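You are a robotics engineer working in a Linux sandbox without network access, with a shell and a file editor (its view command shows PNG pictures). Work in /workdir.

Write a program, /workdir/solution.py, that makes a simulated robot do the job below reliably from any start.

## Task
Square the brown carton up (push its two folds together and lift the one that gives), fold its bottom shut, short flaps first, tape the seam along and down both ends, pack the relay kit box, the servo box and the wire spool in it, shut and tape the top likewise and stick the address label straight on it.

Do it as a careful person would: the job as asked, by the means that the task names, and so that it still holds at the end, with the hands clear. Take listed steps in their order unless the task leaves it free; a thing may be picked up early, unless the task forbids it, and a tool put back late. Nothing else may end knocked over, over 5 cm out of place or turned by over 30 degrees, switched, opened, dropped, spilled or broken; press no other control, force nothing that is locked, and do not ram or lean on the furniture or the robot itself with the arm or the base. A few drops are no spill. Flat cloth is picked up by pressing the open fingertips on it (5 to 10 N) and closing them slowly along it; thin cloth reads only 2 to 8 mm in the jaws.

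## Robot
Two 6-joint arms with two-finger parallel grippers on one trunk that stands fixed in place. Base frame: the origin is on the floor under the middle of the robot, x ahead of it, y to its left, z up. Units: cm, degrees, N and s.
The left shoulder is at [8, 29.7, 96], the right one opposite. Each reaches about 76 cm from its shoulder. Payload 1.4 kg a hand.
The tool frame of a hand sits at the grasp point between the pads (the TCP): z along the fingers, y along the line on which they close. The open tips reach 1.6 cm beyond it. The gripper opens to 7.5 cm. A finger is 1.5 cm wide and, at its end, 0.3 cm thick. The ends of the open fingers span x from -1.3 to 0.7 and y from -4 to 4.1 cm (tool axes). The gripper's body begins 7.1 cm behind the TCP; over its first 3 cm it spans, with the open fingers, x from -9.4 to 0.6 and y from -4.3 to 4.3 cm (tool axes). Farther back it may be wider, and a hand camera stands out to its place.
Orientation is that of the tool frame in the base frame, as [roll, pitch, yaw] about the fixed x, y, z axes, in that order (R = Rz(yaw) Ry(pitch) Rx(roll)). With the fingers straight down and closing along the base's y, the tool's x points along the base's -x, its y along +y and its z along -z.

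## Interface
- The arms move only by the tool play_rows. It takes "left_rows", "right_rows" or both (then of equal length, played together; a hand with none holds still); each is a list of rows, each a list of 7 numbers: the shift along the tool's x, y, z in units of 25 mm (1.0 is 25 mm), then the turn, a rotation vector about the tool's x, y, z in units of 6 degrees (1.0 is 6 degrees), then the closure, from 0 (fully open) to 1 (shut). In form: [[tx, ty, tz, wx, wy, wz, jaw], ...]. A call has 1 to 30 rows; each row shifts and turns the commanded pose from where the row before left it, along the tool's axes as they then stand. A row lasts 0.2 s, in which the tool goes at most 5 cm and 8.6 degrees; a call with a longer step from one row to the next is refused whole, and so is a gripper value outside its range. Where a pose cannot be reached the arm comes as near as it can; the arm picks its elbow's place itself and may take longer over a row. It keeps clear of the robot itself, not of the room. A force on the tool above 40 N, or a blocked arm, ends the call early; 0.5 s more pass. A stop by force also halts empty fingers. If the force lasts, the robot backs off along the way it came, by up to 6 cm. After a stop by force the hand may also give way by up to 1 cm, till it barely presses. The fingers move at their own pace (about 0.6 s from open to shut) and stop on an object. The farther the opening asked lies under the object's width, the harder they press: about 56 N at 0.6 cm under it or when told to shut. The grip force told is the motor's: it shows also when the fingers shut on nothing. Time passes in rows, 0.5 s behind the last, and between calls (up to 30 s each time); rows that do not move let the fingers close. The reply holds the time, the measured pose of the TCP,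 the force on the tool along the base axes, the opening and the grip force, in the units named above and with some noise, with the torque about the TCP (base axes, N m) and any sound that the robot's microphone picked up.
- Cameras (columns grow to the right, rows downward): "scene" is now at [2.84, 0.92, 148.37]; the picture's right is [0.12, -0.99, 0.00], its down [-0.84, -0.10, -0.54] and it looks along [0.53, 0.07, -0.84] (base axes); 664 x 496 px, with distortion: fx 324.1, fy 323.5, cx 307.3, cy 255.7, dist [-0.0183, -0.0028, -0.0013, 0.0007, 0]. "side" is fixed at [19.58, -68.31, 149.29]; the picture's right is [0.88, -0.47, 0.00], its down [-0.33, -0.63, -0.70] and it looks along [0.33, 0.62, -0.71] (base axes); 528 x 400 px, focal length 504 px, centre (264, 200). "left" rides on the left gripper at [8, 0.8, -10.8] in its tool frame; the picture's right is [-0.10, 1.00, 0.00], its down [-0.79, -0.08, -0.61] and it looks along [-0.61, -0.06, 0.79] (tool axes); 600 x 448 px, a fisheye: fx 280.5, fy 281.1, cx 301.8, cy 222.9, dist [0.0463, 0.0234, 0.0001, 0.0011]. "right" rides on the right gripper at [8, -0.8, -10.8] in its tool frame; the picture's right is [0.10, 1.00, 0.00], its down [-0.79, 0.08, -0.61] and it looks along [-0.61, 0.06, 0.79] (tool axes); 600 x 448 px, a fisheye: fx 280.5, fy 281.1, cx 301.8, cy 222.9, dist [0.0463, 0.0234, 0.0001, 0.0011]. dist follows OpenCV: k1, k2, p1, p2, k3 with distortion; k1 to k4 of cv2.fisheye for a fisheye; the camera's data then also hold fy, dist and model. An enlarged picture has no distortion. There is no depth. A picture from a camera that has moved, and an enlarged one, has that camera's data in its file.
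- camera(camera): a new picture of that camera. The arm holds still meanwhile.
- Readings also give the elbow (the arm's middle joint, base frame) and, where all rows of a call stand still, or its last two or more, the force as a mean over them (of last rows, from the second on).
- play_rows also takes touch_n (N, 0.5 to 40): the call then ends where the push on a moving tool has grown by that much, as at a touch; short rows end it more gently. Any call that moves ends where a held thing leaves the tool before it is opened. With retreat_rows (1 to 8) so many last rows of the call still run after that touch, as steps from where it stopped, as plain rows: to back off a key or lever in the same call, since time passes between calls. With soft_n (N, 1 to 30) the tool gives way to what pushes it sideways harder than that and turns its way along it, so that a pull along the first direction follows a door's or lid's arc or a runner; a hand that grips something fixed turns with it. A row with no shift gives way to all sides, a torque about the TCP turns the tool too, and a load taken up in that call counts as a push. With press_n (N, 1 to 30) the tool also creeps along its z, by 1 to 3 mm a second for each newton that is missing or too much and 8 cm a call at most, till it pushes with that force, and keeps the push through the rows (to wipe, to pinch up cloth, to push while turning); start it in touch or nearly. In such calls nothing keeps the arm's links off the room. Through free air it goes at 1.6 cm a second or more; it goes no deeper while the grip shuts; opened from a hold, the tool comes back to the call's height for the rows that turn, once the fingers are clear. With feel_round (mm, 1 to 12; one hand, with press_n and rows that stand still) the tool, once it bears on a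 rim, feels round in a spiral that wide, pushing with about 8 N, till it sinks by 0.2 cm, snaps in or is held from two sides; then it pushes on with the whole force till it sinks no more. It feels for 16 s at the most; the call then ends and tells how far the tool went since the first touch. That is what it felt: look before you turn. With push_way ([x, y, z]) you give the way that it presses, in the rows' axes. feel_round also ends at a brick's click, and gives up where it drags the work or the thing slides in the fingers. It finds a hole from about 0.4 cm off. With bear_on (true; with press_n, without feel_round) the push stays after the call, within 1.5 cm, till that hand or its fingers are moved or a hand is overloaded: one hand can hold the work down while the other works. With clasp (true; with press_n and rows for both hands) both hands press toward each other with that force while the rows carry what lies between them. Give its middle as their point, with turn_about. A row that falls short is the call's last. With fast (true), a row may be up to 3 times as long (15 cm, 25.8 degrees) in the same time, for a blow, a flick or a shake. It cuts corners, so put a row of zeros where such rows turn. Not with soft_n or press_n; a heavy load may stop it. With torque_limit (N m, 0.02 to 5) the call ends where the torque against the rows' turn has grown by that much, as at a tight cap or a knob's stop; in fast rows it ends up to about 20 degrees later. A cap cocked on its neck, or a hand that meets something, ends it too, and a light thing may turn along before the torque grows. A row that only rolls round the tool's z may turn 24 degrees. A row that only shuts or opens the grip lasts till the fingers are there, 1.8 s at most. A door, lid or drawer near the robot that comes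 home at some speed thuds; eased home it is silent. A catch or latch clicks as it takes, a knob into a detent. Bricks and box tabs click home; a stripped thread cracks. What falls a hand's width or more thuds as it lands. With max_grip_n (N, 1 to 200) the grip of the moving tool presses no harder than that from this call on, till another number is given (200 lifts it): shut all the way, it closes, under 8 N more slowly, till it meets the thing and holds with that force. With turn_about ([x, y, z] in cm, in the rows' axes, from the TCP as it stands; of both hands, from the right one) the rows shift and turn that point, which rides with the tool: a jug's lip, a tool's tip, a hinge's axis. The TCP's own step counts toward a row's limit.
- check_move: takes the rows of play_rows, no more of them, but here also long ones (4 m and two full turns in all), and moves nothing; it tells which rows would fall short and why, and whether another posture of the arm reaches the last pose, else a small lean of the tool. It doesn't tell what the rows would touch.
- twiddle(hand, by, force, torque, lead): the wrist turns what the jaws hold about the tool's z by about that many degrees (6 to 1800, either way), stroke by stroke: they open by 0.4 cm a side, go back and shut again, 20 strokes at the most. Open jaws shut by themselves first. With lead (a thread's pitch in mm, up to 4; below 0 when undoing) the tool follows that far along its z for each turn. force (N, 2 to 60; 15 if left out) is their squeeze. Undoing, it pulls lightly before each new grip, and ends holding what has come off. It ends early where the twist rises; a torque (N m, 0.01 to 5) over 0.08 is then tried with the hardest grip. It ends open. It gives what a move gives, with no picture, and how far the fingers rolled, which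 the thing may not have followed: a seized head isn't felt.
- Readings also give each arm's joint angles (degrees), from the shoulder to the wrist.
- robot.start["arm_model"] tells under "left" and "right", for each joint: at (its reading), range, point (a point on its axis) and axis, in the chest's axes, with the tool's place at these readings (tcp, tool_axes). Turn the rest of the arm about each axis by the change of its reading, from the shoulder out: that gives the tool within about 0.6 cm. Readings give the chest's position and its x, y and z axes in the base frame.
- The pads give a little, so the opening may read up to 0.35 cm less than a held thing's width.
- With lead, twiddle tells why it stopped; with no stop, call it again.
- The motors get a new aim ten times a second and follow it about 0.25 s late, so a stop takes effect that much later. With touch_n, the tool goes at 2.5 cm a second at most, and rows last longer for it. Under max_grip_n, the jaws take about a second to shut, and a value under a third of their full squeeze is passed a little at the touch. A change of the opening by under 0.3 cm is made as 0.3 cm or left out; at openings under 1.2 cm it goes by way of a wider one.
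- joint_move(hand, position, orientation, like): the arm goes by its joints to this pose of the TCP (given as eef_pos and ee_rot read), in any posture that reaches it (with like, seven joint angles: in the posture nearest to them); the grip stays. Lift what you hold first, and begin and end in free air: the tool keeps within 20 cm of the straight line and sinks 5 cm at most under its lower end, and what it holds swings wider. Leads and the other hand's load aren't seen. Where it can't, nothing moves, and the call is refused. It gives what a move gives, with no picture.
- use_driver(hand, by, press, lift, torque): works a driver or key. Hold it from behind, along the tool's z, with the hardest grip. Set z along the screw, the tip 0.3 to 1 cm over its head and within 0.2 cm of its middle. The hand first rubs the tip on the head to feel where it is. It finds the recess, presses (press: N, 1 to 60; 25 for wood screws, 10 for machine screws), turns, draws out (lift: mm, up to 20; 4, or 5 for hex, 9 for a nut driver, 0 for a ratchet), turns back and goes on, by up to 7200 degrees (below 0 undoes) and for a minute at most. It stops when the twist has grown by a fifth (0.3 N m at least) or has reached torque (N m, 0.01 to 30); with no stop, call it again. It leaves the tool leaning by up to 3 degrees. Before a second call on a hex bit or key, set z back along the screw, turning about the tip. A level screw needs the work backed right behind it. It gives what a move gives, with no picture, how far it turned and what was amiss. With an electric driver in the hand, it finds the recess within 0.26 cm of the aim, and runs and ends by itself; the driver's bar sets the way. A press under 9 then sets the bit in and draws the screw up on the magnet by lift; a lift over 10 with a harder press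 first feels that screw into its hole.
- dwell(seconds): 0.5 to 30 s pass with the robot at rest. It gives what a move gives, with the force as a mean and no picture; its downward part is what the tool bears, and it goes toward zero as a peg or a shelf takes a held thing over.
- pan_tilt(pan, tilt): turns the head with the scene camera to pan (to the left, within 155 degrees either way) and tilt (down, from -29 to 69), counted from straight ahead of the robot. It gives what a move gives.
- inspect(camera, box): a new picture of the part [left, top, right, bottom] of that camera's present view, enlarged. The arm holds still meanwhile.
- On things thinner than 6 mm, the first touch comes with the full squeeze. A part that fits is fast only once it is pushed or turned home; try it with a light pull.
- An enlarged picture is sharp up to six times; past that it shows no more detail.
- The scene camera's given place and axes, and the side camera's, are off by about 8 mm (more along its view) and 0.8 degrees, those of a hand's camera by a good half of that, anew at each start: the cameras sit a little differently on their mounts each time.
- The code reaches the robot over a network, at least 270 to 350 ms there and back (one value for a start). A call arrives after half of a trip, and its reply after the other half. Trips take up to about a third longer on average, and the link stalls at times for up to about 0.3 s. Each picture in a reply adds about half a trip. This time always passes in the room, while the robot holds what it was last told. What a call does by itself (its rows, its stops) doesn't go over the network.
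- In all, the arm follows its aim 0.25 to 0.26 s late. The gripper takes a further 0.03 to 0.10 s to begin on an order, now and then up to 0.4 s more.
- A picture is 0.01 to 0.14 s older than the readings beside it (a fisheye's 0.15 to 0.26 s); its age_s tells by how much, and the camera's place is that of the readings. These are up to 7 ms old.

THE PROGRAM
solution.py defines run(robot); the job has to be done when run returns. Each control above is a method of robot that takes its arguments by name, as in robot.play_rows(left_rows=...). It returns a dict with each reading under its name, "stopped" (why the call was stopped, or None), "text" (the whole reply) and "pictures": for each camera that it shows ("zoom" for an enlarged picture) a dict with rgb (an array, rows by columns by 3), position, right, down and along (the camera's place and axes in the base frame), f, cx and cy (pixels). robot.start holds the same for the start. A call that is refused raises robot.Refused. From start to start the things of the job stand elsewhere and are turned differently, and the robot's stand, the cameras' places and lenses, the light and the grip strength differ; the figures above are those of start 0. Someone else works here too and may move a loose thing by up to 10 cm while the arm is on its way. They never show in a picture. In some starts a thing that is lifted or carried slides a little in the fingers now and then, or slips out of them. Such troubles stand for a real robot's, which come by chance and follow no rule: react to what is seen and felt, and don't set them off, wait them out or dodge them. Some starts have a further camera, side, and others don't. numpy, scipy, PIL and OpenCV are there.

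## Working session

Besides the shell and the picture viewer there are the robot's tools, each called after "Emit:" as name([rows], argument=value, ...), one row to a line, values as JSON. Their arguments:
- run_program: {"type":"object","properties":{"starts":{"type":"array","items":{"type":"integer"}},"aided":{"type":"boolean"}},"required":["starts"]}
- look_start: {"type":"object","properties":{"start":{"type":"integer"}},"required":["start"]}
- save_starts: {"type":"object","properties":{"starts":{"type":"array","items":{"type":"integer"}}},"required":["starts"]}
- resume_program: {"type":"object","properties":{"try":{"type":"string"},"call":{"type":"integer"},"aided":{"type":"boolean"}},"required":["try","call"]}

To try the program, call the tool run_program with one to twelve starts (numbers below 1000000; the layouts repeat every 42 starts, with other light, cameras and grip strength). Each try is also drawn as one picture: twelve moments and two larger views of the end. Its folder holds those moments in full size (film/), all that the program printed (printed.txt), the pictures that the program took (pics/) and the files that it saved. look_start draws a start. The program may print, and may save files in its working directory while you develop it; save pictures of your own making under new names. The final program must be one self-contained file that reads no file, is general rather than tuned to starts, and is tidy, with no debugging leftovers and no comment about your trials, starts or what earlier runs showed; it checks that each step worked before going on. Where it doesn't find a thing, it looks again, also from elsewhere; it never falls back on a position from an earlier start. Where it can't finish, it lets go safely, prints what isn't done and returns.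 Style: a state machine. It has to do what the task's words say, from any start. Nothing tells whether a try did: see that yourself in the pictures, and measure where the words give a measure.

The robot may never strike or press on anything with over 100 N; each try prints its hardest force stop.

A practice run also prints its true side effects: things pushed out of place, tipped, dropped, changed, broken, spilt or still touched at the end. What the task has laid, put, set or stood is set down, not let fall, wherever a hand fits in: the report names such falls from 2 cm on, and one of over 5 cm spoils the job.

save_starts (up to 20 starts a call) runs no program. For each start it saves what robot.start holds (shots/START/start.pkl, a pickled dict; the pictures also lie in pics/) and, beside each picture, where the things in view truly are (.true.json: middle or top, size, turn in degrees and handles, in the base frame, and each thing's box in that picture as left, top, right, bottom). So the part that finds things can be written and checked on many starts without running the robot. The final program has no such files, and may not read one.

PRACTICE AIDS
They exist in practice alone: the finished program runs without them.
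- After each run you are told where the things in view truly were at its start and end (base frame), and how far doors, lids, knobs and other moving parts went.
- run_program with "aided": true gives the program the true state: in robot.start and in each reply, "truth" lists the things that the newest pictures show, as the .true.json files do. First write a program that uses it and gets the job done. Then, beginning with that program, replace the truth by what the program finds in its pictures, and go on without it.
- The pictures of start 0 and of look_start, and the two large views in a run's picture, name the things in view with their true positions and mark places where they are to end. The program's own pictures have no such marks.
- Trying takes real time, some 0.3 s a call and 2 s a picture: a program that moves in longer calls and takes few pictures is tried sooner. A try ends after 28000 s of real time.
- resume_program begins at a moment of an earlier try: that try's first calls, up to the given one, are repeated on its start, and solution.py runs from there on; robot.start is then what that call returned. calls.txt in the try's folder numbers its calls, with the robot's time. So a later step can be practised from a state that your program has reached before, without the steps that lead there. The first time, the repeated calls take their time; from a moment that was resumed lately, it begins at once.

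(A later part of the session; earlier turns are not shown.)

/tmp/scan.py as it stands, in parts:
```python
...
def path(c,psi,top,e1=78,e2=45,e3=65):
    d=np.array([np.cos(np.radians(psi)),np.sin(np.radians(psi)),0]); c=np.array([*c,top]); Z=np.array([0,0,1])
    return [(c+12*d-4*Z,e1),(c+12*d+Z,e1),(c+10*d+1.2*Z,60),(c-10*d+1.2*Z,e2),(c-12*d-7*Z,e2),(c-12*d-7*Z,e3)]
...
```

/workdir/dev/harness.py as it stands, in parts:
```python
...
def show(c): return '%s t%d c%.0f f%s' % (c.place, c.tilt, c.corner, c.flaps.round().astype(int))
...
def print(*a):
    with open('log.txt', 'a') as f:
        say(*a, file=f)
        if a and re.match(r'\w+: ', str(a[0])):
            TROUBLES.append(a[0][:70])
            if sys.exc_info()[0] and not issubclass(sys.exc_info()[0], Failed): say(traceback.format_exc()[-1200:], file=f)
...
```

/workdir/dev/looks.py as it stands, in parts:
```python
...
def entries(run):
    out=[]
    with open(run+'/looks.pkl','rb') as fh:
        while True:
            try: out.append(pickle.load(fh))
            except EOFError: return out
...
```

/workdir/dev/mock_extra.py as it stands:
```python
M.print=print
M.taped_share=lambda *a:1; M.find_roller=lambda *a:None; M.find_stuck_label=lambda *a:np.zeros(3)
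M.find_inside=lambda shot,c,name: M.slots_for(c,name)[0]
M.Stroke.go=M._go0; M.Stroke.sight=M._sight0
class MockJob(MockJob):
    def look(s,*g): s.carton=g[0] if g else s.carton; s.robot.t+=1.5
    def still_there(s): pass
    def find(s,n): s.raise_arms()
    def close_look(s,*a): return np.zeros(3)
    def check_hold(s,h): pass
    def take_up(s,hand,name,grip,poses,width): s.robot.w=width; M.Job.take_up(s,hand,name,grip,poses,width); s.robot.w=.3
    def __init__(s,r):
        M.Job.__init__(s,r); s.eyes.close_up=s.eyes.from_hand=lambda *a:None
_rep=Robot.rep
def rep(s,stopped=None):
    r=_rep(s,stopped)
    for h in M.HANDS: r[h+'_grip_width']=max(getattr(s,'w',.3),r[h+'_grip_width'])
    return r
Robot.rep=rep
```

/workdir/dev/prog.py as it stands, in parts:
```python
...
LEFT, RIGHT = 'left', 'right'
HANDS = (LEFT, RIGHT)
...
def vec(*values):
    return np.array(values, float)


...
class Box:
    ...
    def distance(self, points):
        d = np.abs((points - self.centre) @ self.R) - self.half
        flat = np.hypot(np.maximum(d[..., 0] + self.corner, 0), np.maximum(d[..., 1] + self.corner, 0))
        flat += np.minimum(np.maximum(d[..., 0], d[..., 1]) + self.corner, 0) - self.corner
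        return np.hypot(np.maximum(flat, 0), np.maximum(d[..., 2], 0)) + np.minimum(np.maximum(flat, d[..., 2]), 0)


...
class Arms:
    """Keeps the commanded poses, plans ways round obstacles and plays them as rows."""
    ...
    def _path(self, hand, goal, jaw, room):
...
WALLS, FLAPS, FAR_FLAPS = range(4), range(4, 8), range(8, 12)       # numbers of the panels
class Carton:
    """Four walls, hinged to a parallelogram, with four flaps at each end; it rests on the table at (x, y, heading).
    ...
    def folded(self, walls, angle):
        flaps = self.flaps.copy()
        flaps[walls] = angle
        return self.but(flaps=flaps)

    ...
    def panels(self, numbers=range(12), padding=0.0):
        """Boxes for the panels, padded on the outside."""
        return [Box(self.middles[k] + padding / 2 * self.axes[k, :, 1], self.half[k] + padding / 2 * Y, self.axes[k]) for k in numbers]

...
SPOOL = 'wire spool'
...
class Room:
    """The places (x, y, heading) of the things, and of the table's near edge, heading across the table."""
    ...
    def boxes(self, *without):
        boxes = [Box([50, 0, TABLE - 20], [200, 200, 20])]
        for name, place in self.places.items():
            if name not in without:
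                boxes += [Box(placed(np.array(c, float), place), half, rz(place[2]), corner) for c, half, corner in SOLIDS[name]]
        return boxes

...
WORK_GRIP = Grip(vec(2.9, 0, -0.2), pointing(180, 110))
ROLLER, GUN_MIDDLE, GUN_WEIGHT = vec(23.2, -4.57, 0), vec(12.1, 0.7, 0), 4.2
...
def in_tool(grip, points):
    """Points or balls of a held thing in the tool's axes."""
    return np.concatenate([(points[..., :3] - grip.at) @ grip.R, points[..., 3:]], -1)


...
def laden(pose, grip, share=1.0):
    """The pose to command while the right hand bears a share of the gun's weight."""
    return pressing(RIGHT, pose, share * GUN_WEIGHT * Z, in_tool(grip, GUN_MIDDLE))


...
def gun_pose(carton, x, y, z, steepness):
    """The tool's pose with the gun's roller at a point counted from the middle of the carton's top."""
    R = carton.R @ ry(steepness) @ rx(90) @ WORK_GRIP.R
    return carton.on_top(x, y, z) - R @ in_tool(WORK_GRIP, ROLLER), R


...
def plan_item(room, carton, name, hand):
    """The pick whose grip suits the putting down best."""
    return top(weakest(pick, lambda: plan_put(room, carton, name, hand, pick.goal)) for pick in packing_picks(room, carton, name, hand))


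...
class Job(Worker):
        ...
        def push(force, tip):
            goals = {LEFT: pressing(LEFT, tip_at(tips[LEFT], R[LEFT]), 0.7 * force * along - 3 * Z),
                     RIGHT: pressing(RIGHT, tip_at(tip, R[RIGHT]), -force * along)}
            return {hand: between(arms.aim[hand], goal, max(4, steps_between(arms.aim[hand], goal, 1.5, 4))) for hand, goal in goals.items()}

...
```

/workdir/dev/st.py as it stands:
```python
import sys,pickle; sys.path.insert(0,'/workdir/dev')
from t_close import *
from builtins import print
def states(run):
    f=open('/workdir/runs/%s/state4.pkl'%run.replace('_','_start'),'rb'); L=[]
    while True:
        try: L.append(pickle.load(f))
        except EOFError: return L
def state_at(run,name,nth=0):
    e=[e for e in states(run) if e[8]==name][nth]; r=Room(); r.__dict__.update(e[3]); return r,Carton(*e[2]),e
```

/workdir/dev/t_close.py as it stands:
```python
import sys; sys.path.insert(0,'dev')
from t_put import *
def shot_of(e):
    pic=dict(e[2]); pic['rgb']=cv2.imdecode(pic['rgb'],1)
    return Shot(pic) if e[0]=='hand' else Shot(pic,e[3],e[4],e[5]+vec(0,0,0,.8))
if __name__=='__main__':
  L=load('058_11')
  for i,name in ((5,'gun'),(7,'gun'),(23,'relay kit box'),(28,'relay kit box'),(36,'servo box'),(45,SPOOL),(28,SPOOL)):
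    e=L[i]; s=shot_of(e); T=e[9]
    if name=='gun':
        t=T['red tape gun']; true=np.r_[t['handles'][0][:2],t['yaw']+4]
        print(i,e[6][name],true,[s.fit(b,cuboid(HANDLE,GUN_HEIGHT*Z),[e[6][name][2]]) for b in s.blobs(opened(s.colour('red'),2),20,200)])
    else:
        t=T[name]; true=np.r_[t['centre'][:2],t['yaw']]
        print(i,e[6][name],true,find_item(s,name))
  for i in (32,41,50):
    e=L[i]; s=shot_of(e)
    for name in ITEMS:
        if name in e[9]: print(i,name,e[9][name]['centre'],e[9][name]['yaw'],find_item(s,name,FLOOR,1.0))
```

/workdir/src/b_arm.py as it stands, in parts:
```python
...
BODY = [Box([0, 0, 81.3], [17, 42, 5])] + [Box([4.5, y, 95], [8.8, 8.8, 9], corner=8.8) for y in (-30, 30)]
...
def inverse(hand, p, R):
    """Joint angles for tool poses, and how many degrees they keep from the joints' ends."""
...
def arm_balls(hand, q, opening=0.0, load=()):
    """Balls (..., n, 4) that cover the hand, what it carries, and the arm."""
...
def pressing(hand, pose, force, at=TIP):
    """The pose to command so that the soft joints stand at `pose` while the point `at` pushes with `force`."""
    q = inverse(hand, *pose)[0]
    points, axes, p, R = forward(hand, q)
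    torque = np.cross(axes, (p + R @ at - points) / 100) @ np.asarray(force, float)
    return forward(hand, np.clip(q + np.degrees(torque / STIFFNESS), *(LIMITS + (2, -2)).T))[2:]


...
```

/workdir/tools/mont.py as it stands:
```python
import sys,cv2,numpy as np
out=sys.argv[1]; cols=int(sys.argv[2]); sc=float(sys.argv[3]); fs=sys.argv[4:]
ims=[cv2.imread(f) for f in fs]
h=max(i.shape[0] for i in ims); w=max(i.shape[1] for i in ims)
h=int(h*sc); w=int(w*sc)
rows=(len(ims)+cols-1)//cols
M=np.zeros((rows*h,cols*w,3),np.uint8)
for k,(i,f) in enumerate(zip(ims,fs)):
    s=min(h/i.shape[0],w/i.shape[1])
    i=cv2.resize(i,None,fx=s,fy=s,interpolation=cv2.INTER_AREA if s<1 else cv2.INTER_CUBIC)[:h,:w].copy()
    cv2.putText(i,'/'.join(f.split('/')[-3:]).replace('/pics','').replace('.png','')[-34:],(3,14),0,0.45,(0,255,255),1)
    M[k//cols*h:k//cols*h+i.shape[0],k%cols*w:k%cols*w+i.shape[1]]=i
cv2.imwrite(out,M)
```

View /workdir/view/m.png

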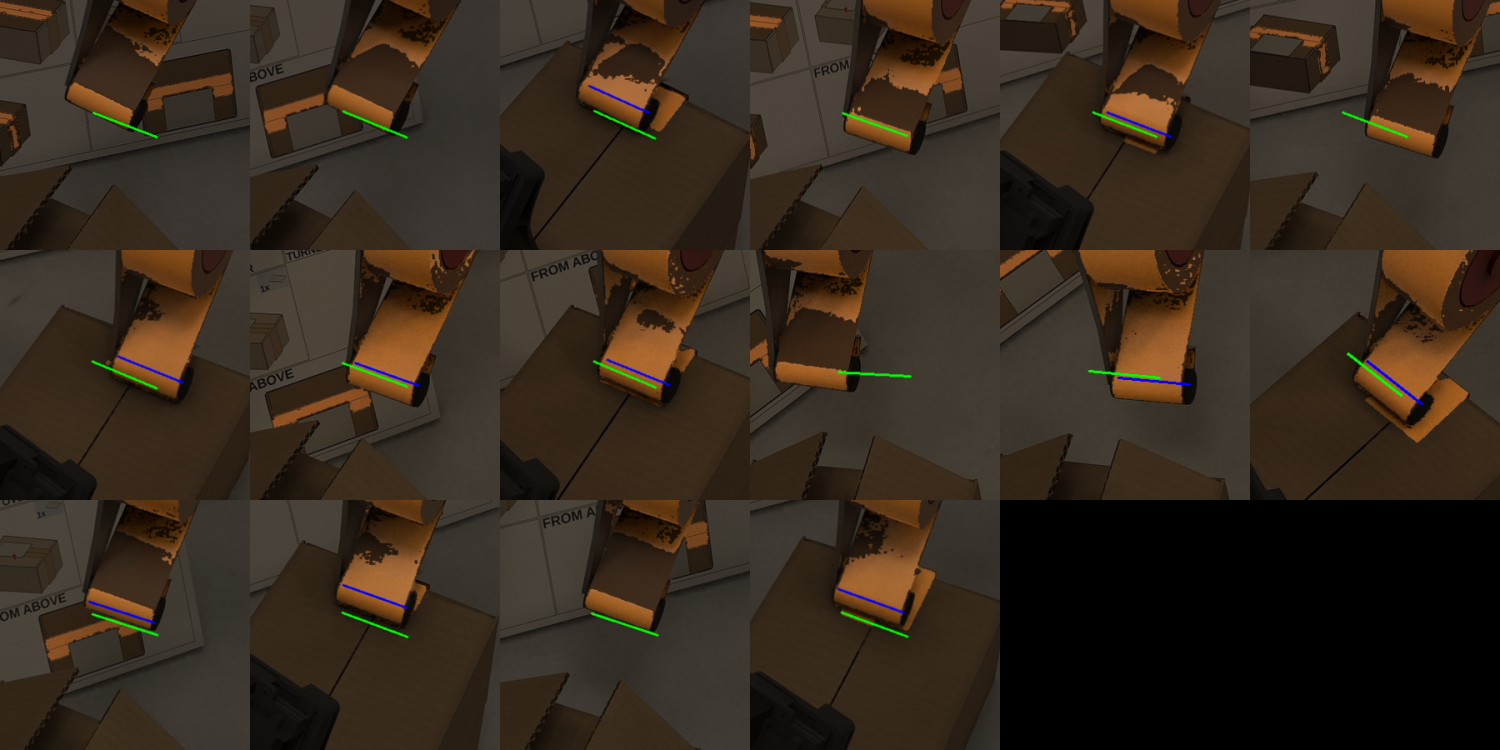

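```bash
cd /workdir && tail -n 6 runs/061_start6/tape.txt; tail -n 5 runs/061_start4/tape.txt; cat dev/t_body.py | head -40; grep -n "SHORT" runs/061_start*/log.txt | cut -c1-200 | head -20; sed -n 555,566p runs/061_start6/calls.txt | cut -c1-250
```

```text
@553 go -9.0 -0.9 e27 [ 0. -8.] sd0.1 m[-9.1  0.5 -0.8]
@554 go -9.5 -0.9 e27 [ 0. -8.] sd-0.1 m[-9.7  0.4 -0.8]
@555 go -10.0 -0.9 e27 [ 0. -7.] sd-0.2 m[-10.2   0.3  -0.8]
@556 go -10.5 -0.9 e27 [ 0. -7.] sd-0.2 m[-10.8   0.1  -0.8]  rip
@557 go -11.0 -0.9 e27 [ 0. -7.] sd-0.2 m[-11.2   0.1  -0.8]
@558 go -11.5 -0.9 e27 [ 0. -7.] sd-0.4 m[-13.8   0.6  -3.1]
@565 go -10.0 0.4 e27 [ 0. -7.] sd2.1 m[-9.9  1.4  0.5]
@566 go -10.5 0.4 e27 [ 0. -7.] sd2.0 m[-10.4   1.4   0.5]  rip
@567 go -11.0 0.4 e27 [ 0. -7.] sd2.0 m[-10.9   1.4   0.5]
@568 go -11.5 0.4 e27 [ 0. -7.] sd2.0 m[-11.6   1.4   0.5]
@569 go -12.0 0.4 e27 [ 0. -7.] sd1.7 m[-15.4   2.3  -2.8]
import sys,pickle,collections; sys.path[:0]=['/workdir/dev']
from prog import *
np.set_printoptions(precision=1,suppress=True,linewidth=200,legacy='1.25')
D=sum((pickle.load(open('/workdir/runs/053_start%d/probe.pkl'%s,'rb')) for s in (11,53)),[])
if __name__=='__main__':
    C=collections.Counter(re.sub(r'[-\d.]+','#',t)[:200] for h,q,t in D)
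    for k,v in C.most_common(12): print(v,k)
    rows=[]
    for h,q,t in D:
        b=arm_balls(h,q,7.5); d=PLATE.distance(b[:,:3])-b[:,3]
        rows.append((d.min(),'body' in t,h,int(d.argmin()),b[d.argmin()],q))
    for lo in range(-1,9): print(lo,sum(lo<=r[0]<lo+1 and r[1] for r in rows),sum(lo<=r[0]<lo+1 for r in rows))
runs/061_start0/log.txt:85:  SHORT@453 left hand out of reach, approached as far as the arm can: row 6 (row 6: joint 4 at its end (1 is at the shoulder); short by 0.5 cm and 0.0 d
runs/061_start0/log.txt:91:  SHORT@465 left hand out of reach, approached as far as the arm can: row 1 (row 1: joint 3, 4 at its end (1 is at the shoulder); short by 1.7 cm and 1.
runs/061_start0/log.txt:92:  SHORT@466 left hand out of reach, approached as far as the arm can: row 1 (row 1: joint 3, 4 at its end (1 is at the shoulder); short by 1.6 cm and 1.
runs/061_start4/log.txt:40:  SHORT@270 right hand out of reach, approached as far as the arm can: row 1 (row 1: the arm can't take that pose from this posture; short by 0.0 cm and
runs/061_start4/log.txt:108:  SHORT@570 right hand out of reach, approached as far as the arm can: row 5 (row 5: the arm would meet the robot's body; short by 0.3 cm and 1.0 degree
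runs/061_start6/log.txt:33:  SHORT@256 right hand out of reach, approached as far as the arm can: row 9 (row 9: the arm can't take that pose from this posture; short by 1.0 cm and
runs/061_start6/log.txt:98:  SHORT@559 right hand out of reach, approached as far as the arm can: row 5 (row 5: the arm would meet the robot's body; short by 0.4 cm and 1.0 degree
runs/061_start6/log.txt:101:  SHORT@562 right hand out of reach, approached as far as the arm can: row 2 (row 2: the arm would meet the robot's body; short by 0.6 cm and 0.0 degree
runs/061_start6/log.txt:102:  SHORT@563 right hand out of reach, approached as far as the arm can: row 1 (row 1: the arm would meet the robot's body; short by 4.1 cm and 8.0 degree
runs/061_start6/log.txt:103:  SHORT@564 right hand out of reach, approached as far as the arm can: row 1 (row 1: the arm would meet the robot's body; short by 3.2 cm and 4.0 degree
runs/061_start6/log.txt:104:  SHORT@565 right hand out of reach, approached as far as the arm can: row 1 (row 1: the arm would meet the robot's body; short by 3.4 cm and 4.0 degree
555 1484.0 s play_rows
556 1485.3 s play_rows
557 1486.5 s play_rows
558 1487.8 s play_rows
559 1489.6 s play_rows
560 1490.7 s play_rows
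561 1493.1 s play_rows
562 1494.3 s play_rows
563 1497.2 s play_rows
564 1501.0 s play_rows
565 1508.8 s play_rows
566 1509.8 s play_rows
```

```bash
cd /workdir && cat > dev/t_near.py <<'E'
import sys; sys.path.insert(0,'/workdir/dev')
from st import *
def cmd(c,x,y,z,e,push):
    pose=laden(gun_pose(c,x,y,z,e),WORK_GRIP); return pressing(RIGHT,pose,c.R@vec(push[0],0,push[1]),in_tool(WORK_GRIP,ROLLER))
def rep(c,*a):
    p=cmd(c,*a); q,sp=inverse(RIGHT,*p); b=arm_balls(RIGHT,q,2.2)
    g=[(B.distance(b[:,:3])-b[:,3]) for B in BODY]; k=np.unravel_index(np.argmin(np.array(g)[:,:-10]),(3,len(b)-10))
    print(a,'q',q.round(),'body %.1f'%np.array(g)[k],k,b[k[1],:3],'all %.1f'%np.min(g[0]))
for run,n,L in (('061_6',1,[(-11.5,-.2,-.9,27,(0,-7)),(-13.6,-.4,-3.5,27,(0,0))]),('061_4',2,[(-12,2,.4,27,(0,-7)),(-14,1.7,-2.2,27,(0,0))]),('061_12',1,[(-15.7,1,-3.1,27,(0,0)),(-13.9,1.3,-7.7,27,(7,0))]),('061_4',0,[(-12.8,.3,-2.3,27,(0,0)),(-11.4,.6,-6.9,27,(7,0))])):
    r,c,e=state_at(run,'tape',n); c=c.folded(WALLS,90); print(run,show(c))
    for a in L+[(-12.5,0,1.2,27,(0,0)),(-12,0,-6,27,(7,0)),(-14,0,-4,40,(0,0)),(-12,0,-6,40,(7,0))]: rep(c,*a)
E
python3 dev/t_near.py
```

```text
061_6 [ 39.8 -11.9 -40.7] t0 c92 f[90 90 90 90 90 90 90 90]
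(-11.5, -0.2, -0.9, 27, (0, -7)) q [ 95.  10. 139. -41. 151. -43.] body 6.1 (0, 42) [12.3 -6.7 94.3] all 6.1
(-13.6, -0.4, -3.5, 27, (0, 0)) q [ 98.  17. 137. -43. 157. -47.] body 5.0 (0, 42) [10.8 -6.4 93.2] all 5.0
(-12.5, 0, 1.2, 27, (0, 0)) q [ 96.   7. 135. -33. 155. -48.] body 9.7 (0, 42) [11.9 -6.8 97.9] all 9.7
(-12, 0, -6, 27, (7, 0)) q [ 95.  21. 141. -49. 159. -53.] body 2.9 (0, 33) [12.1  1.9 90.7] all 2.9
(-14, 0, -4, 40, (0, 0)) q [ 92.   3. 139. -30. 148. -34.] body 6.9 (0, 42) [13.  -7.5 95.1] all 6.9
(-12, 0, -6, 40, (7, 0)) q [ 89.   4. 145. -34. 151. -41.] body 6.2 (0, 42) [ 14.8 -11.1  94.4] all 6.2
061_4 [ 33.4  -8.4 -51.4] t0 c91 f[90 90 90 90 90 90 90 90]
(-12, 2, 0.4, 27, (0, -7)) q [ 96.  29. 103. -12. 161. -29.] body -0.7 (2, 24) [  7.5  20.8 100.9] all 7.2
(-14, 1.7, -2.2, 27, (0, 0)) q [ 98.  35. 100.  -8. 167. -32.] body -1.5 (2, 24) [ 6.6 21.5 98. ] all 6.5
(-12.5, 0, 1.2, 27, (0, 0)) q [ 99.  27. 102.  -2. 168. -29.] body 0.6 (2, 24) [  6.2  19.2 101.3] all 9.9
(-12, 0, -6, 27, (7, 0)) q [ 98.  35. 110. -12. 172. -34.] body 2.7 (2, 24) [ 7.6 17.4 92.8] all 3.3
(-14, 0, -4, 40, (0, 0)) q [ 97.  22. 110.  -4. 162. -16.] body 2.8 (2, 24) [  7.8  17.3 101.8] all 7.0
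(-12, 0, -6, 40, (7, 0)) q [ 95.  21. 118.  -6. 166. -24.] body 6.1 (2, 44) [  2.5  12.2 106. ] all 6.7
061_12 [ 44.   -9.5 -41.1] t0 c92 f[90 90 90 90 90 90 90 90]
(-15.7, 1, -3.1, 27, (0, 0)) q [ 91.  24. 126. -44. 151. -51.] body 5.1 (2, 24) [10.4 15.8 97.2] all 5.4
(-13.9, 1.3, -7.7, 27, (7, 0)) q [ 88.  32. 130. -53. 153. -57.] body 1.3 (0, 33) [15.9  6.9 89.1] all 1.3
(-12.5, 0, 1.2, 27, (0, 0)) q [ 89.  13. 130. -38. 148. -53.] body 8.4 (2, 24) [ 12.2  12.9 101.6] all 9.7
(-12, 0, -6, 27, (7, 0)) q [ 87.  26. 136. -53. 152. -57.] body 3.0 (0, 33) [16.4  4.7 90.8] all 3.0
(-14, 0, -4, 40, (0, 0)) q [ 84.   9. 134. -35. 141. -38.] body 6.9 (0, 42) [17.3 -4.8 95.1] all 6.9
(-12, 0, -6, 40, (7, 0)) q [ 81.  10. 139. -39. 143. -45.] body 6.3 (0, 42) [19.  -8.3 94.3] all 6.3
061_4 [ 40.7 -11.2 -49.4] t0 c89 f[90 90 90 90  0  0  0  0]
(-12.8, 0.3, -2.3, 27, (0, 0)) q [ 90.  15. 114. -18. 157. -46.] body 5.9 (2, 24) [ 12.5  16.  105.1] all 10.5
(-11.4, 0.6, -6.9, 27, (7, 0)) q [ 88.  19. 122. -27. 161. -52.] body 8.8 (2, 24) [14.7 13.8 99.1] all 9.3
(-12.5, 0, 1.2, 27, (0, 0)) q [ 90.  11. 111. -11. 157. -46.] body 7.5 (2, 24) [ 12.5  15.5 108.6] all 10.6
(-12, 0, -6, 27, (7, 0)) q [ 89.  18. 121. -23. 162. -51.] body 8.3 (2, 24) [13.9 13.9 99.9] all 10.2
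(-14, 0, -4, 40, (0, 0)) q [ 87.   7. 115.  -8. 151. -31.] body 9.9 (2, 24) [ 14.1  13.7 109.1] all 10.6
(-12, 0, -6, 40, (7, 0)) q [ 84.   6. 123. -10. 154. -38.] body 12.4 (2, 24) [ 16.5  10.8 105.3] all 10.7
```

```bash
cd /workdir
python3 dev/looks.py 061_0 | tr ' ' '\n' | tail -n 16 | tr '\n' ' '; sed -n 446,467p runs/061_start0/calls.txt | tr '\n' ';'; tail -n 22 runs/061_start0/log.txt | cut -c1-200; cat src/e_fit.py
```

```text
83:pick@414 84:turn_round@418W 85:turn_round@419 86:turn_round@427 87:pick@430W 88:pick@431 89:pick@434W 90:pick@435 91:pick@442 92:pick@444H 93:put@450 94:check_in@456 95:check_in@457 96:pick@460W 97:pick@462W 98:pick@463 446 1160.6 s play_rows;447 1162.3 s play_rows;448 1163.6 s play_rows;449 1170.3 s play_rows;450 1170.7 s inspect;451 1174.7 s play_rows;452 1175.8 s play_rows;453 1178.0 s play_rows;454 1183.5 s play_rows;455 1184.9 s joint_move;456 1185.3 s inspect;457 1188.6 s inspect;458 1193.0 s play_rows;459 1194.4 s pan_tilt;460 1194.8 s camera;461 1196.9 s pan_tilt;462 1197.2 s camera;463 1197.9 s inspect;464 1203.9 s play_rows;465 1205.1 s play_rows;466 1206.3 s play_rows;467 1207.4 s play_rows;turn_round @415 t=1081
  see [  41.8    1.8 -267.5] t0 c93 f[-3  1  1 -1 90 90 90 90] off [0.8 1.8 1.5]
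  in rel[-4.3 -3.2  1.9 -0.5  0. ] ser[-2.6  3.1  2.1  4.5  6. ]
pick @428 t=1117
  see [  44.5   -3.3 -130.4] t0 c92 f[ 1 -1 -4  1 90 90 90 90] off [ 0.5 -0.3  0.6]
  in rel[4.5 3.1 1.9 0.4 0. ] ser[ 2.7 -3.2  2.1  4.4  6. ]
  bring [  44.5   -3.3 -130.4] 0.9 cpu7
  close wire  [-0.3 -0.1]
  STOP@448 stopped in row 1 (left hand): the held thing left the tool; the commanded pose is now the measured one
put @448 t=1163
put: the wire spool has slipped from the hand
check_in @452 t=1175
  SHORT@453 left hand out of reach, approached as far as the arm can: row 6 (row 6: joint 4 at its end (1 is at the shoulder); short by 0.5 cm and 0.0 d
  in rel[4.4 3.2 1.9 1.  0. ] ser[ 2.6 -3.   2.1  5.   6. ]
  in rel[4.4 3.2 1.9 1.  0. ] ser[ 2.7 -3.1  2.1  5.   6. ]
pick @458 t=1193
  bring [  44.4   -3.3 -131. ] 0.8 cpu0
  STOP@464 stopped in row 22 (left hand): the force on the tool passed its limit at 64 N (the readings are from after the
  SHORT@465 left hand out of reach, approached as far as the arm can: row 1 (row 1: joint 3, 4 at its end (1 is at the shoulder); short by 1.7 cm and 1.
  SHORT@466 left hand out of reach, approached as far as the arm can: row 1 (row 1: joint 3, 4 at its end (1 is at the shoulder); short by 1.6 cm and 1.
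pick: an arm is blocked
end pick @467 t=1207 real=1611 cpu=118
# ---------------------------------------------------------------- seeing how the carton stands

RIM = np.array([(a, 0, b) if k else (b, 0, a) for k in (0, 1) for b in (-1, 1) for a in np.linspace(-0.88, 0.88, 7)])
RIM_WAYS = np.repeat([Z, X], len(RIM) // 2, 0)


class CartonFit:
    """Rates how well a carton explains a picture, by the card within its outline and the contrast along its edges."""

    def __init__(self, shot, near):
        self.shot = shot
        self.scale = scale = shot.scale(near)
        self.shrink = min(1.0, 4 / scale)
        vote = np.where(shot.colour('card') | shot.colour('tape'), 1.0, -1.0) * shot.free
        self.vote = cv2.resize(vote, None, fx=self.shrink, fy=self.shrink, interpolation=cv2.INTER_AREA)
        self.cell = 1 / (self.shrink * scale) ** 2
        slopes = np.array([np.gradient(cv2.GaussianBlur(image, (0, 0), 0.05 * scale))[::-1]
                           for image in (shot.light, shot.red - shot.blue)]) * scale
        across = np.linalg.norm(np.einsum('dk,cdvu->kcvu', DIRECTIONS[:, :24:3], slopes), axis=1)
        across = across / (across + 0.5)
        self.contrast = np.array([cv2.GaussianBlur((across[k] - 0.5 * across[k - 4] - 0.1) * shot.free, (0, 0), 0.15 * scale)
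                                  for k in range(8)])

    def outline(self, carton):
        mask = np.zeros(self.vote.shape, np.uint8)
        pixels = np.clip((self.shot.pixels(carton.points) + 0.5) * self.shrink - 0.5, -2000, 2000)
        for corners in np.round(16 * pixels).astype(np.int32):
            cv2.fillConvexPoly(mask, cv2.convexHull(corners), 1, shift=4)
        return mask

    def area_score(self, carton):
        return self.cell * self.vote[self.outline(carton) > 0].sum()

    def edges(self, carton):
        """The contrast at the points of the panels' rims that are in sight, and the length that each point stands for.

        Rims that fall together in the picture share their length."""
        turned = np.swapaxes(carton.axes, 1, 2)
        points = (carton.middles[:, None] + (RIM * carton.half[:, None]) @ turned).reshape(-1, 3)
        ways, lengths = (RIM_WAYS @ turned).reshape(-1, 3), (carton.half @ RIM_WAYS.T).ravel() / 3.5
        local = (points - carton.middles[:, None]) @ carton.axes
        eye = (self.shot.origin - carton.middles[:, None]) @ carton.axes
        share = local[..., 1] / (local[..., 1] - eye[..., 1] + 1e-9)
        through = np.abs(local + share[..., None] * (eye - local))[..., ::2] < carton.half[:, None, ::2]
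        seen = ~((share > 0.003) & (share < 1) & through.all(-1)).any(0) & self.shot.shows(points)
        pixels = self.shot.pixels(points[seen])
        ways = (self.shot.pixels(points[seen] + ways[seen]) - pixels) @ (1, 1j) / self.scale + 1e-9
        lengths, ways, spots = lengths[seen] * np.abs(ways), ways / np.abs(ways), pixels @ (1, 1j) / self.scale
        apart = (spots - spots[:, None]) / ways[:, None]
        common = np.clip((lengths + lengths[:, None]) / 2 - np.abs(apart.real), 0, np.minimum(lengths, lengths[:, None]))
        common *= np.maximum(1 - (apart.imag / 0.7) ** 2, 0) * np.maximum(1 - 10 * (ways / ways[:, None]).imag ** 2, 0)
        normal = np.round(np.angle(ways) / np.pi * 8 + 4) % 8
        return ndimage.map_coordinates(self.contrast, [normal, pixels[:, 1], pixels[:, 0]], order=1), lengths ** 2 / common.sum(1)

    def score(self, carton):
        contrast, lengths = self.edges(carton)
        return self.area_score(carton) + 1.5 * contrast @ lengths

    def centred(self, carton):
        """The carton, slid to where its outline covers the most card."""
        mask = self.outline(carton)
        left, top, width, height = cv2.boundingRect(mask)
        if min(width, height) < 4:
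            return carton
        reach = int(14 / np.sqrt(self.cell))
        vote = np.pad(self.vote, reach).astype(np.float32)[top:top + height + 2 * reach, left:left + width + 2 * reach]
        by = cv2.minMaxLoc(cv2.matchTemplate(vote, mask[top:top + height, left:left + width].astype(np.float32), cv2.TM_CCORR))[3]
        pixel = self.shot.pixels(carton.centre) + (np.array(by) - reach) / self.shrink
        return carton.but(place=np.r_[self.shot.ground(pixel, carton.centre[2]), carton.place[2]])

    def refined(self, carton, steps, flaps=(), rigid=False):
        """Climbs to the best fit, by steps of the given sizes (cm); only the named flaps may move."""
        moves = np.eye(12)[:4] * vec(1, 1, 5, 7, *[0] * 8)
        if carton.tilt == 0:
            moves = np.vstack([moves, moves[2] - 0.7 * moves[3]])
        else:
            moves = np.vstack([moves, moves[3] + np.r_[-0.9 * sin(carton.corner) * carton.R[:2, 0], np.zeros(10)]])
        moves = np.vstack([moves[:3] if rigid or carton.corner < 5 else moves, 10 * np.eye(12)[[4 + k for k in flaps]]])
        state, best = np.r_[carton.place, carton.corner, carton.flaps], self.score(carton)
        for step in steps:
            for _ in range(12):
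                before = best
                for move in np.vstack([moves, -moves]):
                    new = state + step * move
                    trial = carton.but(place=new[:3], corner=max(new[3], 2), flaps=new[4:])
                    score = self.score(trial)
                    if score > best:
                        state, best, carton = new, score, trial
                if best < before + 0.05:
                    break
        return carton

    def best(self, guess, flaps=(), rigid=False):
        """The fit that a guess leads to, with the named flaps free to stand at any angle."""
        starts = [guess] + [self.centred(guess.but(place=guess.place + a * Z)) for a in (-25, -12, 0, 12, 25)]
        carton = self.refined(max(starts, key=self.area_score), (1.5, 0.6), (), rigid)
        for _ in range(2):
            for k in flaps:
                angles = np.arange(-40, 92 if k in LONG else 130, 3.0)
                carton = max((carton.folded([k], a) for a in angles), key=self.score)
            carton = self.refined(carton, (0.8, 0.3, 0.12), flaps, rigid)
        return carton

    def doubt(self, carton):
        """The share of a band along the outline that shows card on the wrong side of it."""
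        mask, band = self.outline(carton), disc(1.5 / np.sqrt(self.cell))
        inner, outer = (mask > 0) & (cv2.erode(mask, band) == 0), (mask == 0) & (cv2.dilate(mask, band) > 0)
        wrong = np.maximum(-self.vote[inner], 0).sum() + 0.5 * np.maximum(self.vote[outer], 0).sum()
        return (wrong + 20) / (np.abs(self.vote[inner | outer]).sum() + 20)


def find_inside(shot, carton, name):
    """Where a thing's colour shows within the carton, in the carton's axes."""
    colour, half = ITEMS[name]
    local = np.stack(grid(np.arange(-10, 10.1, 0.5), np.arange(-7, 7.1, 0.5), [FLOOR + 2 * half[2] - DEPTH / 2]), -1)
    seen = local[shot.sample(shot.colour(colour), carton.centre + local @ carton.R.T, 0) > 0]
    return seen[:, :2].mean(0) if len(seen) > 12 else None


def taped_share(shot, carton):
    """The share of the seam that is covered with tape."""
    points = np.array([[carton.on_top(x, y) for y in (-1.2, -0.6, 0, 0.6, 1.2)] for x in np.arange(-9.5, 9.6, 0.5)])
    return np.mean(shot.sample(shot.colour('tape'), points).mean(1) > 0.5)


def find_stuck_label(shot, carton):
    """The label's place (x, y, heading) on the carton's top, in the carton's axes."""
    level = carton.on_top(0, 0)[2]
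    radius = 0.45 * shot.scale(carton.centre)
    paper = shot.outline([carton.hull()]) & (shot.red - shot.blue < 0.22) & (shot.light > -0.3)
    fits = [shot.fit(blob, cuboid(LABEL, (level - TABLE) * Z), range(0, 180, 15))
            for blob in shot.blobs(opened(closed(paper, radius), 2 * radius), 60, 120, level)]
    place = best_of(fits, 0.5)
    return None if place is None else np.r_[(place - carton.place)[:2] @ carton.R[:2, :2], wrap(place[2] - carton.place[2], 180)]


def find_carton(shot, like):
    """The two likeliest ways in which a carton, with its flaps as they were, stands in a wide picture."""
    fit, guesses = CartonFit(shot, like.centre), []
    stances = [(tilt, like.corner) for tilt in {0, 90, like.tilt}] if like.corner > 30 else []
    if like.flaps.max() < 30:
        stances += [(90, 2), (90, 55), (0, 60)]
    for blob in shot.blobs(opened(shot.colour('card') | shot.colour('tape'), 2), 220, 3000)[:3]:
        middle = shot.ground((blob.min(0) + blob.max(0)) / 2, TABLE + 6)
        guesses += [fit.centred(like.but(place=np.r_[middle, like.place[2] + a], tilt=tilt, corner=corner))
                    for tilt, corner in stances for a in range(-90, 90, 15)]
    guesses = [fit.refined(guess, (1.5, 0.6)) for guess in sorted(guesses, key=fit.area_score)[-6:]]
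    return sorted(guesses, key=fit.score)[:-3:-1]
```

```bash
cd /workdir && python3 dev/looks.py 061_0:91,92,93,96,97,98 3; python3 - <<'E'
import sys; sys.path.insert(0,'/workdir/dev')
from looks import *
from builtins import print
E=entries('/workdir/runs/061_start0')
for k in (91,92,93,94,96,97,98):
    e=E[k]; print(k,e[6].get(SPOOL),e[9].get(SPOOL,{}).get('centre'),e[9].get(SPOOL,{}).get('tilt'), e[6]['label'], e[7]['left'][0])
E
python3 - <<'E'
import sys; sys.path.insert(0,'/workdir/dev')
from st import *
r,c,e=state_at('061_0','put',2); print(e[7], e[4][0]['left'][0], e[4][0]['left'][1].round(2))
E
```

```text
91 [ 34.   22.9 122.5] [33.9, 23.0, 75.6] 0 [57.1 16.7  1. ] [ 42.7  29.8 139.7]
92 [ 34.   22.9 122.5] [33.9, 23.0, 75.6] 0 [57.1 16.7  1. ] [35.  23.1 81.8]
93 None [34.6, 23.6, 75.6] 0 [57.1 16.7  1. ] [47.4 -1.9 97.6]
94 None [34.6, 23.6, 75.6] 0 [57.1 16.7  1. ] [ 43.7  29.4 141.4]
96 None [34.6, 23.6, 75.6] 0 [57.1 16.7  1. ] [ 43.6  29.4 141.5]
97 None [34.6, 23.6, 75.6] 0 [57.1 16.7  1. ] [ 43.6  29.4 141.5]
98 None [34.6, 23.6, 75.6] 0 [57.1 16.7  1. ] [ 43.6  29.4 141.5]
{'left': ('wire spool', (array([-0.1,  0. ,  1.3]), array([[-1. ,  0. , -0.2],
       [ 0. ,  1. ,  0. ],
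       [ 0.2,  0. , -1. ]])), array([ 33.7,  22.8, 122.5]))} [33.8 23.2 81.6] [[-1.   0.  -0.2]
 [ 0.   1.   0. ]
 [ 0.2  0.  -1. ]]
```

View /workdir/view/m.png

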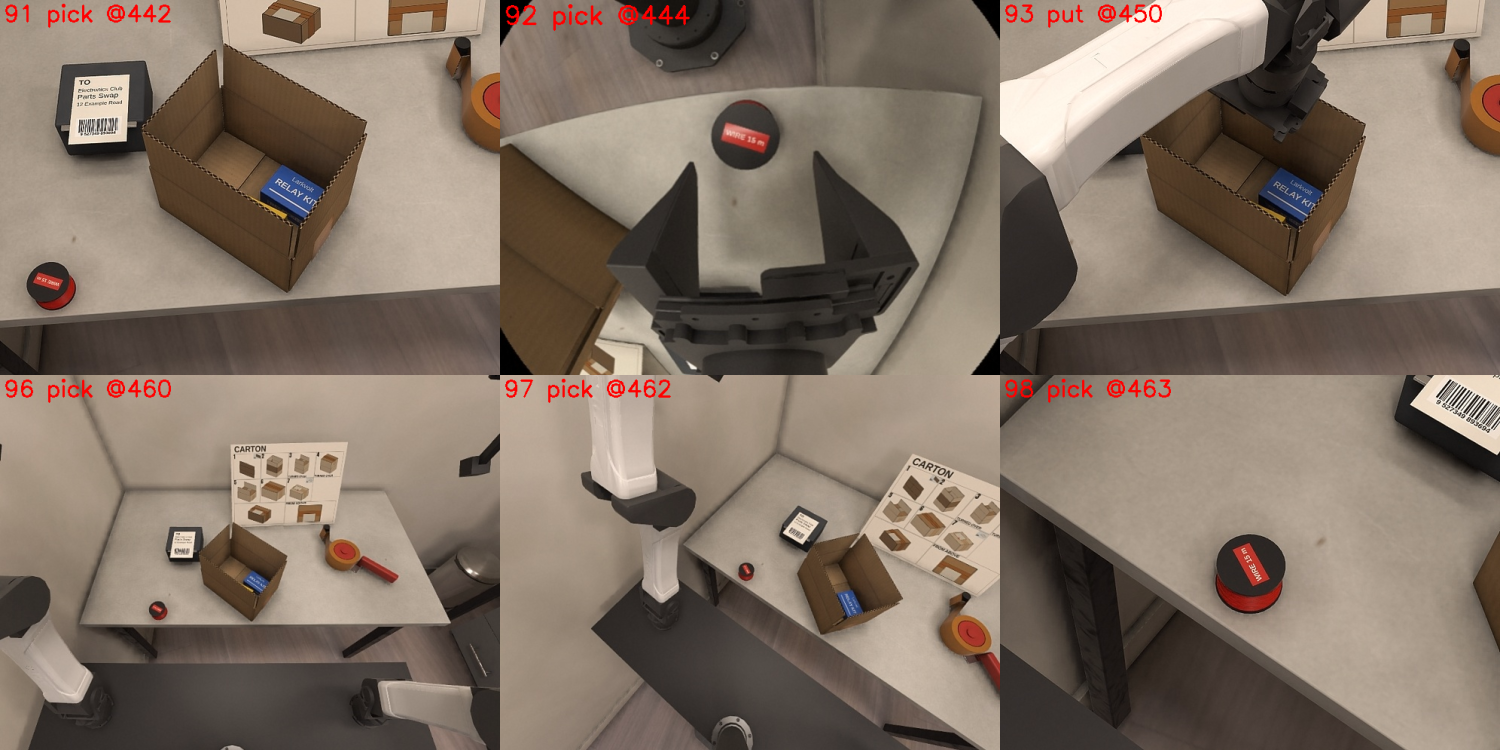

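```bash
cd /workdir && ls runs/061_start0/film | tail -n 5; python3 - <<'E'
import sys; sys.path.insert(0,'/workdir/dev')
from st import *
S=states('061_0')
for e in S[-3:]: print(e[8],e[6],e[0],e[4][0]['left'][0],inverse(LEFT,*e[4][0]['left'])[0],e[4][3], {k:v for k,v in e[3]['places'].items()})
E
python3 tools/mont.py view/m.png 2 1 $(ls runs/061_start0/film/* | tail -n 2)
```

```text
07_755s.png
08_909s.png
09_1060s.png
10_1129s.png
11_1210s.png
check_in 452 [235.2  47.4  -2.   97.7  42.7 -30.  139.6   7.5   3.4] [47.6 -2.3 97.9] [ 48.4  44.6  50.7  66.2 109.7 -82.1] {'left'} {'label': array([57.1, 16.7,  1. ]), 'wall': array([30.1, 43. ,  0. ]), 'leaflet': array([ 71. , -22.2,   0. ]), 'gun': array([ 49.1, -51.2,  49.9])}
pick 458 [238.6  43.6  29.4 141.5  42.7 -30.  139.6   7.5   3.4] [ 42.6  30.  140.1] [ -0. -10.  60.  35.  90.  -0.] set() {'label': array([57.1, 16.7,  1. ]), 'wall': array([30.1, 43. ,  0. ]), 'leaflet': array([ 71. , -22.2,   0. ]), 'gun': array([ 49.1, -51.2,  49.9])}
pick 467 [241.5  55.6  21.2  83.   42.7 -30.  139.5   7.5   3.4] [55.6 21.2 83. ] [ 8.6 71.  26.5 76.1 87.4  6.3] {'left'} {'label': array([57.1, 16.7,  1. ]), 'wall': array([30.1, 43. ,  0. ]), 'leaflet': array([ 71. , -22.2,   0. ]), 'gun': array([ 49.1, -51.2,  49.9]), 'wire spool': array([34.6, 23.4,  0. ])}
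```

View /workdir/view/m.png

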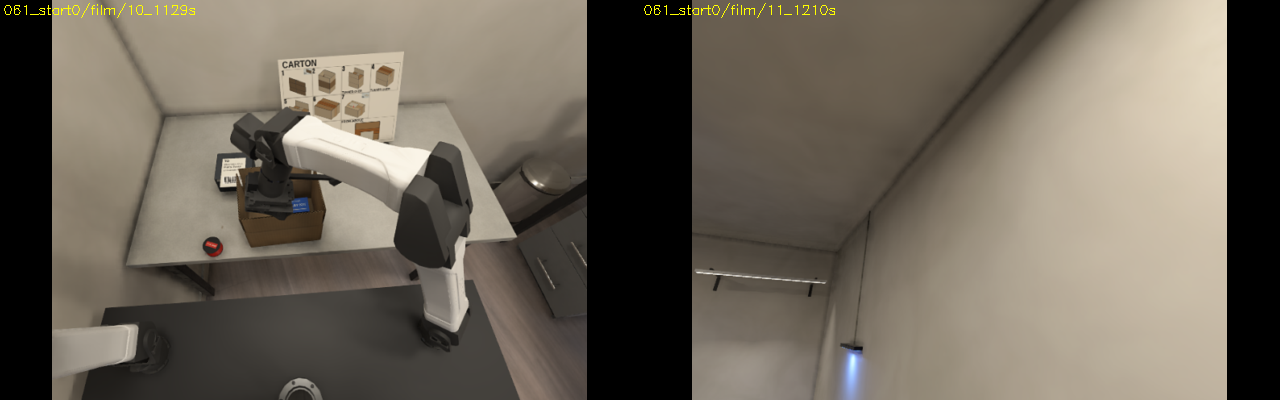

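```bash
cd /workdir && cat dev/mock2.py | head -60; python3 - <<'E'
import sys; sys.path.insert(0,'/workdir/dev')
from st import *
S=states('061_0'); e=S[-1]; r=Room(); r.__dict__.update(e[3]); c=Carton(*e[2])
plan=plan_item(r,c,SPOOL,LEFT); goal=plan.poses[LEFT][0]; print(goal[0],inverse(LEFT,*goal))
class R: pass
rb=R(); rb.start={}
for h in HANDS:
    p,M=S[-2][4][0][h]; rb.start.update({h+'_eef_pos':p,h+'_ee_rot':Rotation.from_matrix(M).as_euler('xyz',degrees=True),h+'_grip_width':7.5})
A=Arms(rb,lambda:r.boxes()+c.panels())
for t in range(2):
    P=A._path(LEFT,goal,0,2.0); print(len(P)); print(np.array([np.r_[p,inverse(LEFT,p,M)[0]] for p,M in P[::3]]))
E
```

```text
"""kinematic dry run of solution.py (dev build) on layouts: python3 dev/mock2.py STATE s1 s2 ..."""
import sys,os,tempfile,time,types,io,contextlib
sys.path.insert(0,'/workdir/dev')
import layouts
import numpy as np
M=types.ModuleType('sol'); exec(compile(open('/workdir/solution.py').read(),'/workdir/solution.py','exec'),M.__dict__)
from scipy.spatial.transform import Rotation
class Robot:
    class Refused(Exception): pass
    def __init__(s):
        s.P={h:M.forward(h,M.RAISED)[2:] for h in M.HANDS}; s.j={h:0 for h in M.HANDS}; s.t=0; s.start=s.rep()
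    def rep(s,stopped=None):
        r=dict(time_s=s.t,stopped=stopped,text='heard: rip, snap',pictures={})
        for h in M.HANDS:
            r[h+'_eef_pos']=list(s.P[h][0]); r[h+'_ee_rot']=list(Rotation.from_matrix(s.P[h][1]).as_euler('xyz',degrees=True)); r[h+'_grip_width']=max(.3,7.5*(1-s.j[h])); r[h+'_grip_force']=0; r[h+'_force']=[0,0,0]; r[h+'_torque']=[0,0,0]
        return r
    def play_rows(s,**k):
        for h in M.HANDS:
            for w in k.get(h+'_rows',[]):
                assert np.linalg.norm(w[:3])<=2.001 and np.linalg.norm(w[3:6])<=8.6/6 and 0<=w[6]<=1,w
                p,R=s.P[h]; s.P[h]=(p+R@w[:3]*2.5,R@M.turn(np.array(w[3:6])*6)); s.j[h]=w[6]
                m=M.inverse(h,*s.P[h])[1]
                if m<0:
                    s.bad=min(getattr(s,'bad',0),m)
                    if os.environ.get('WHY'): import traceback; print([(f.name,f.lineno) for f in traceback.extract_stack()[1:-2]],h,M.inverse(h,*s.P[h])[0])
        s.t+=.8+.2*max(len(k.get(h+'_rows',[])) for h in M.HANDS)
        return s.rep()
    def dwell(s,seconds): s.t+=seconds; return s.rep()
class MockJob(M.Job):
    def look(s,expected): s.carton=expected; s.robot.t+=1.5
    def bring(s,*a,**k):
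        p=M.Job.bring(s,*a,**k); print(' [%s %.1f]'%(s.carton.place.round(0),p.score),end=''); return p
if os.path.exists('/workdir/dev/mock_extra.py'): exec(open('/workdir/dev/mock_extra.py').read())
for n in map(int,sys.argv[2:]):
    job=MockJob(Robot()); r,flat=layouts.layout(n); job.room.places,job.room.edge=r.places,r.edge; job.carton=M.Carton(flat.place,90,2); job.gun_home=r.places['gun']; job.packer='right' if n==21 else 'left'
    st='square_up'; print(n,end=''); c0=time.process_time()
    for k in range(60):
        if not st or st==sys.argv[1]: break
        t0=time.process_time(); print(' |',st,end='')
        try: st=getattr(job,st)()
        except M.Failed as e: print(' FAILED',e,end=''); break
        if time.process_time()-t0>6: print(' (%.0fs)'%(time.process_time()-t0),end='')
        if getattr(job.robot,'bad',0): print(' REACH%.0f'%job.robot.bad,end=''); job.robot.bad=0
    print('  t=%d cpu=%d'%(job.robot.t,time.process_time()-c0),flush=True)
[35.  23.4 81.9] (array([ 10.7,  29.1, 107.4,  48.4,  89.1,  10.6]), 39.58119996929927)
23
[[ 44.6  29.6 137.2   0.5  -8.2  62.2  35.6  90.    0.5]
 [ 48.9  28.4 128.2   1.9  -2.9  68.6  37.4  89.8   1.9]
 [ 51.1  27.  118.8   3.4   2.4  75.1  39.3  89.7   3.4]
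 [ 51.2  25.7 109.5   4.8   7.8  81.6  41.1  89.6   4.8]
 [ 49.4  24.6 100.9   6.3  13.1  88.   42.9  89.5   6.3]
 [ 45.9  23.8  93.2   7.8  18.4  94.5  44.8  89.3   7.7]
 [ 40.9  23.4  86.8   9.2  23.7 101.   46.6  89.2   9.2]
 [ 35.   23.4  81.9  10.7  29.1 107.4  48.4  89.1  10.6]]
23
[[ 44.6  29.6 137.2   0.5  -8.2  62.2  35.6  90.    0.5]
 [ 48.9  28.4 128.2   1.9  -2.9  68.6  37.4  89.8   1.9]
 [ 51.1  27.  118.8   3.4   2.4  75.1  39.3  89.7   3.4]
 [ 51.2  25.7 109.5   4.8   7.8  81.6  41.1  89.6   4.8]
 [ 49.4  24.6 100.9   6.3  13.1  88.   42.9  89.5   6.3]
 [ 45.9  23.8  93.2   7.8  18.4  94.5  44.8  89.3   7.7]
 [ 40.9  23.4  86.8   9.2  23.7 101.   46.6  89.2   9.2]
 [ 35.   23.4  81.9  10.7  29.1 107.4  48.4  89.1  10.6]]
```

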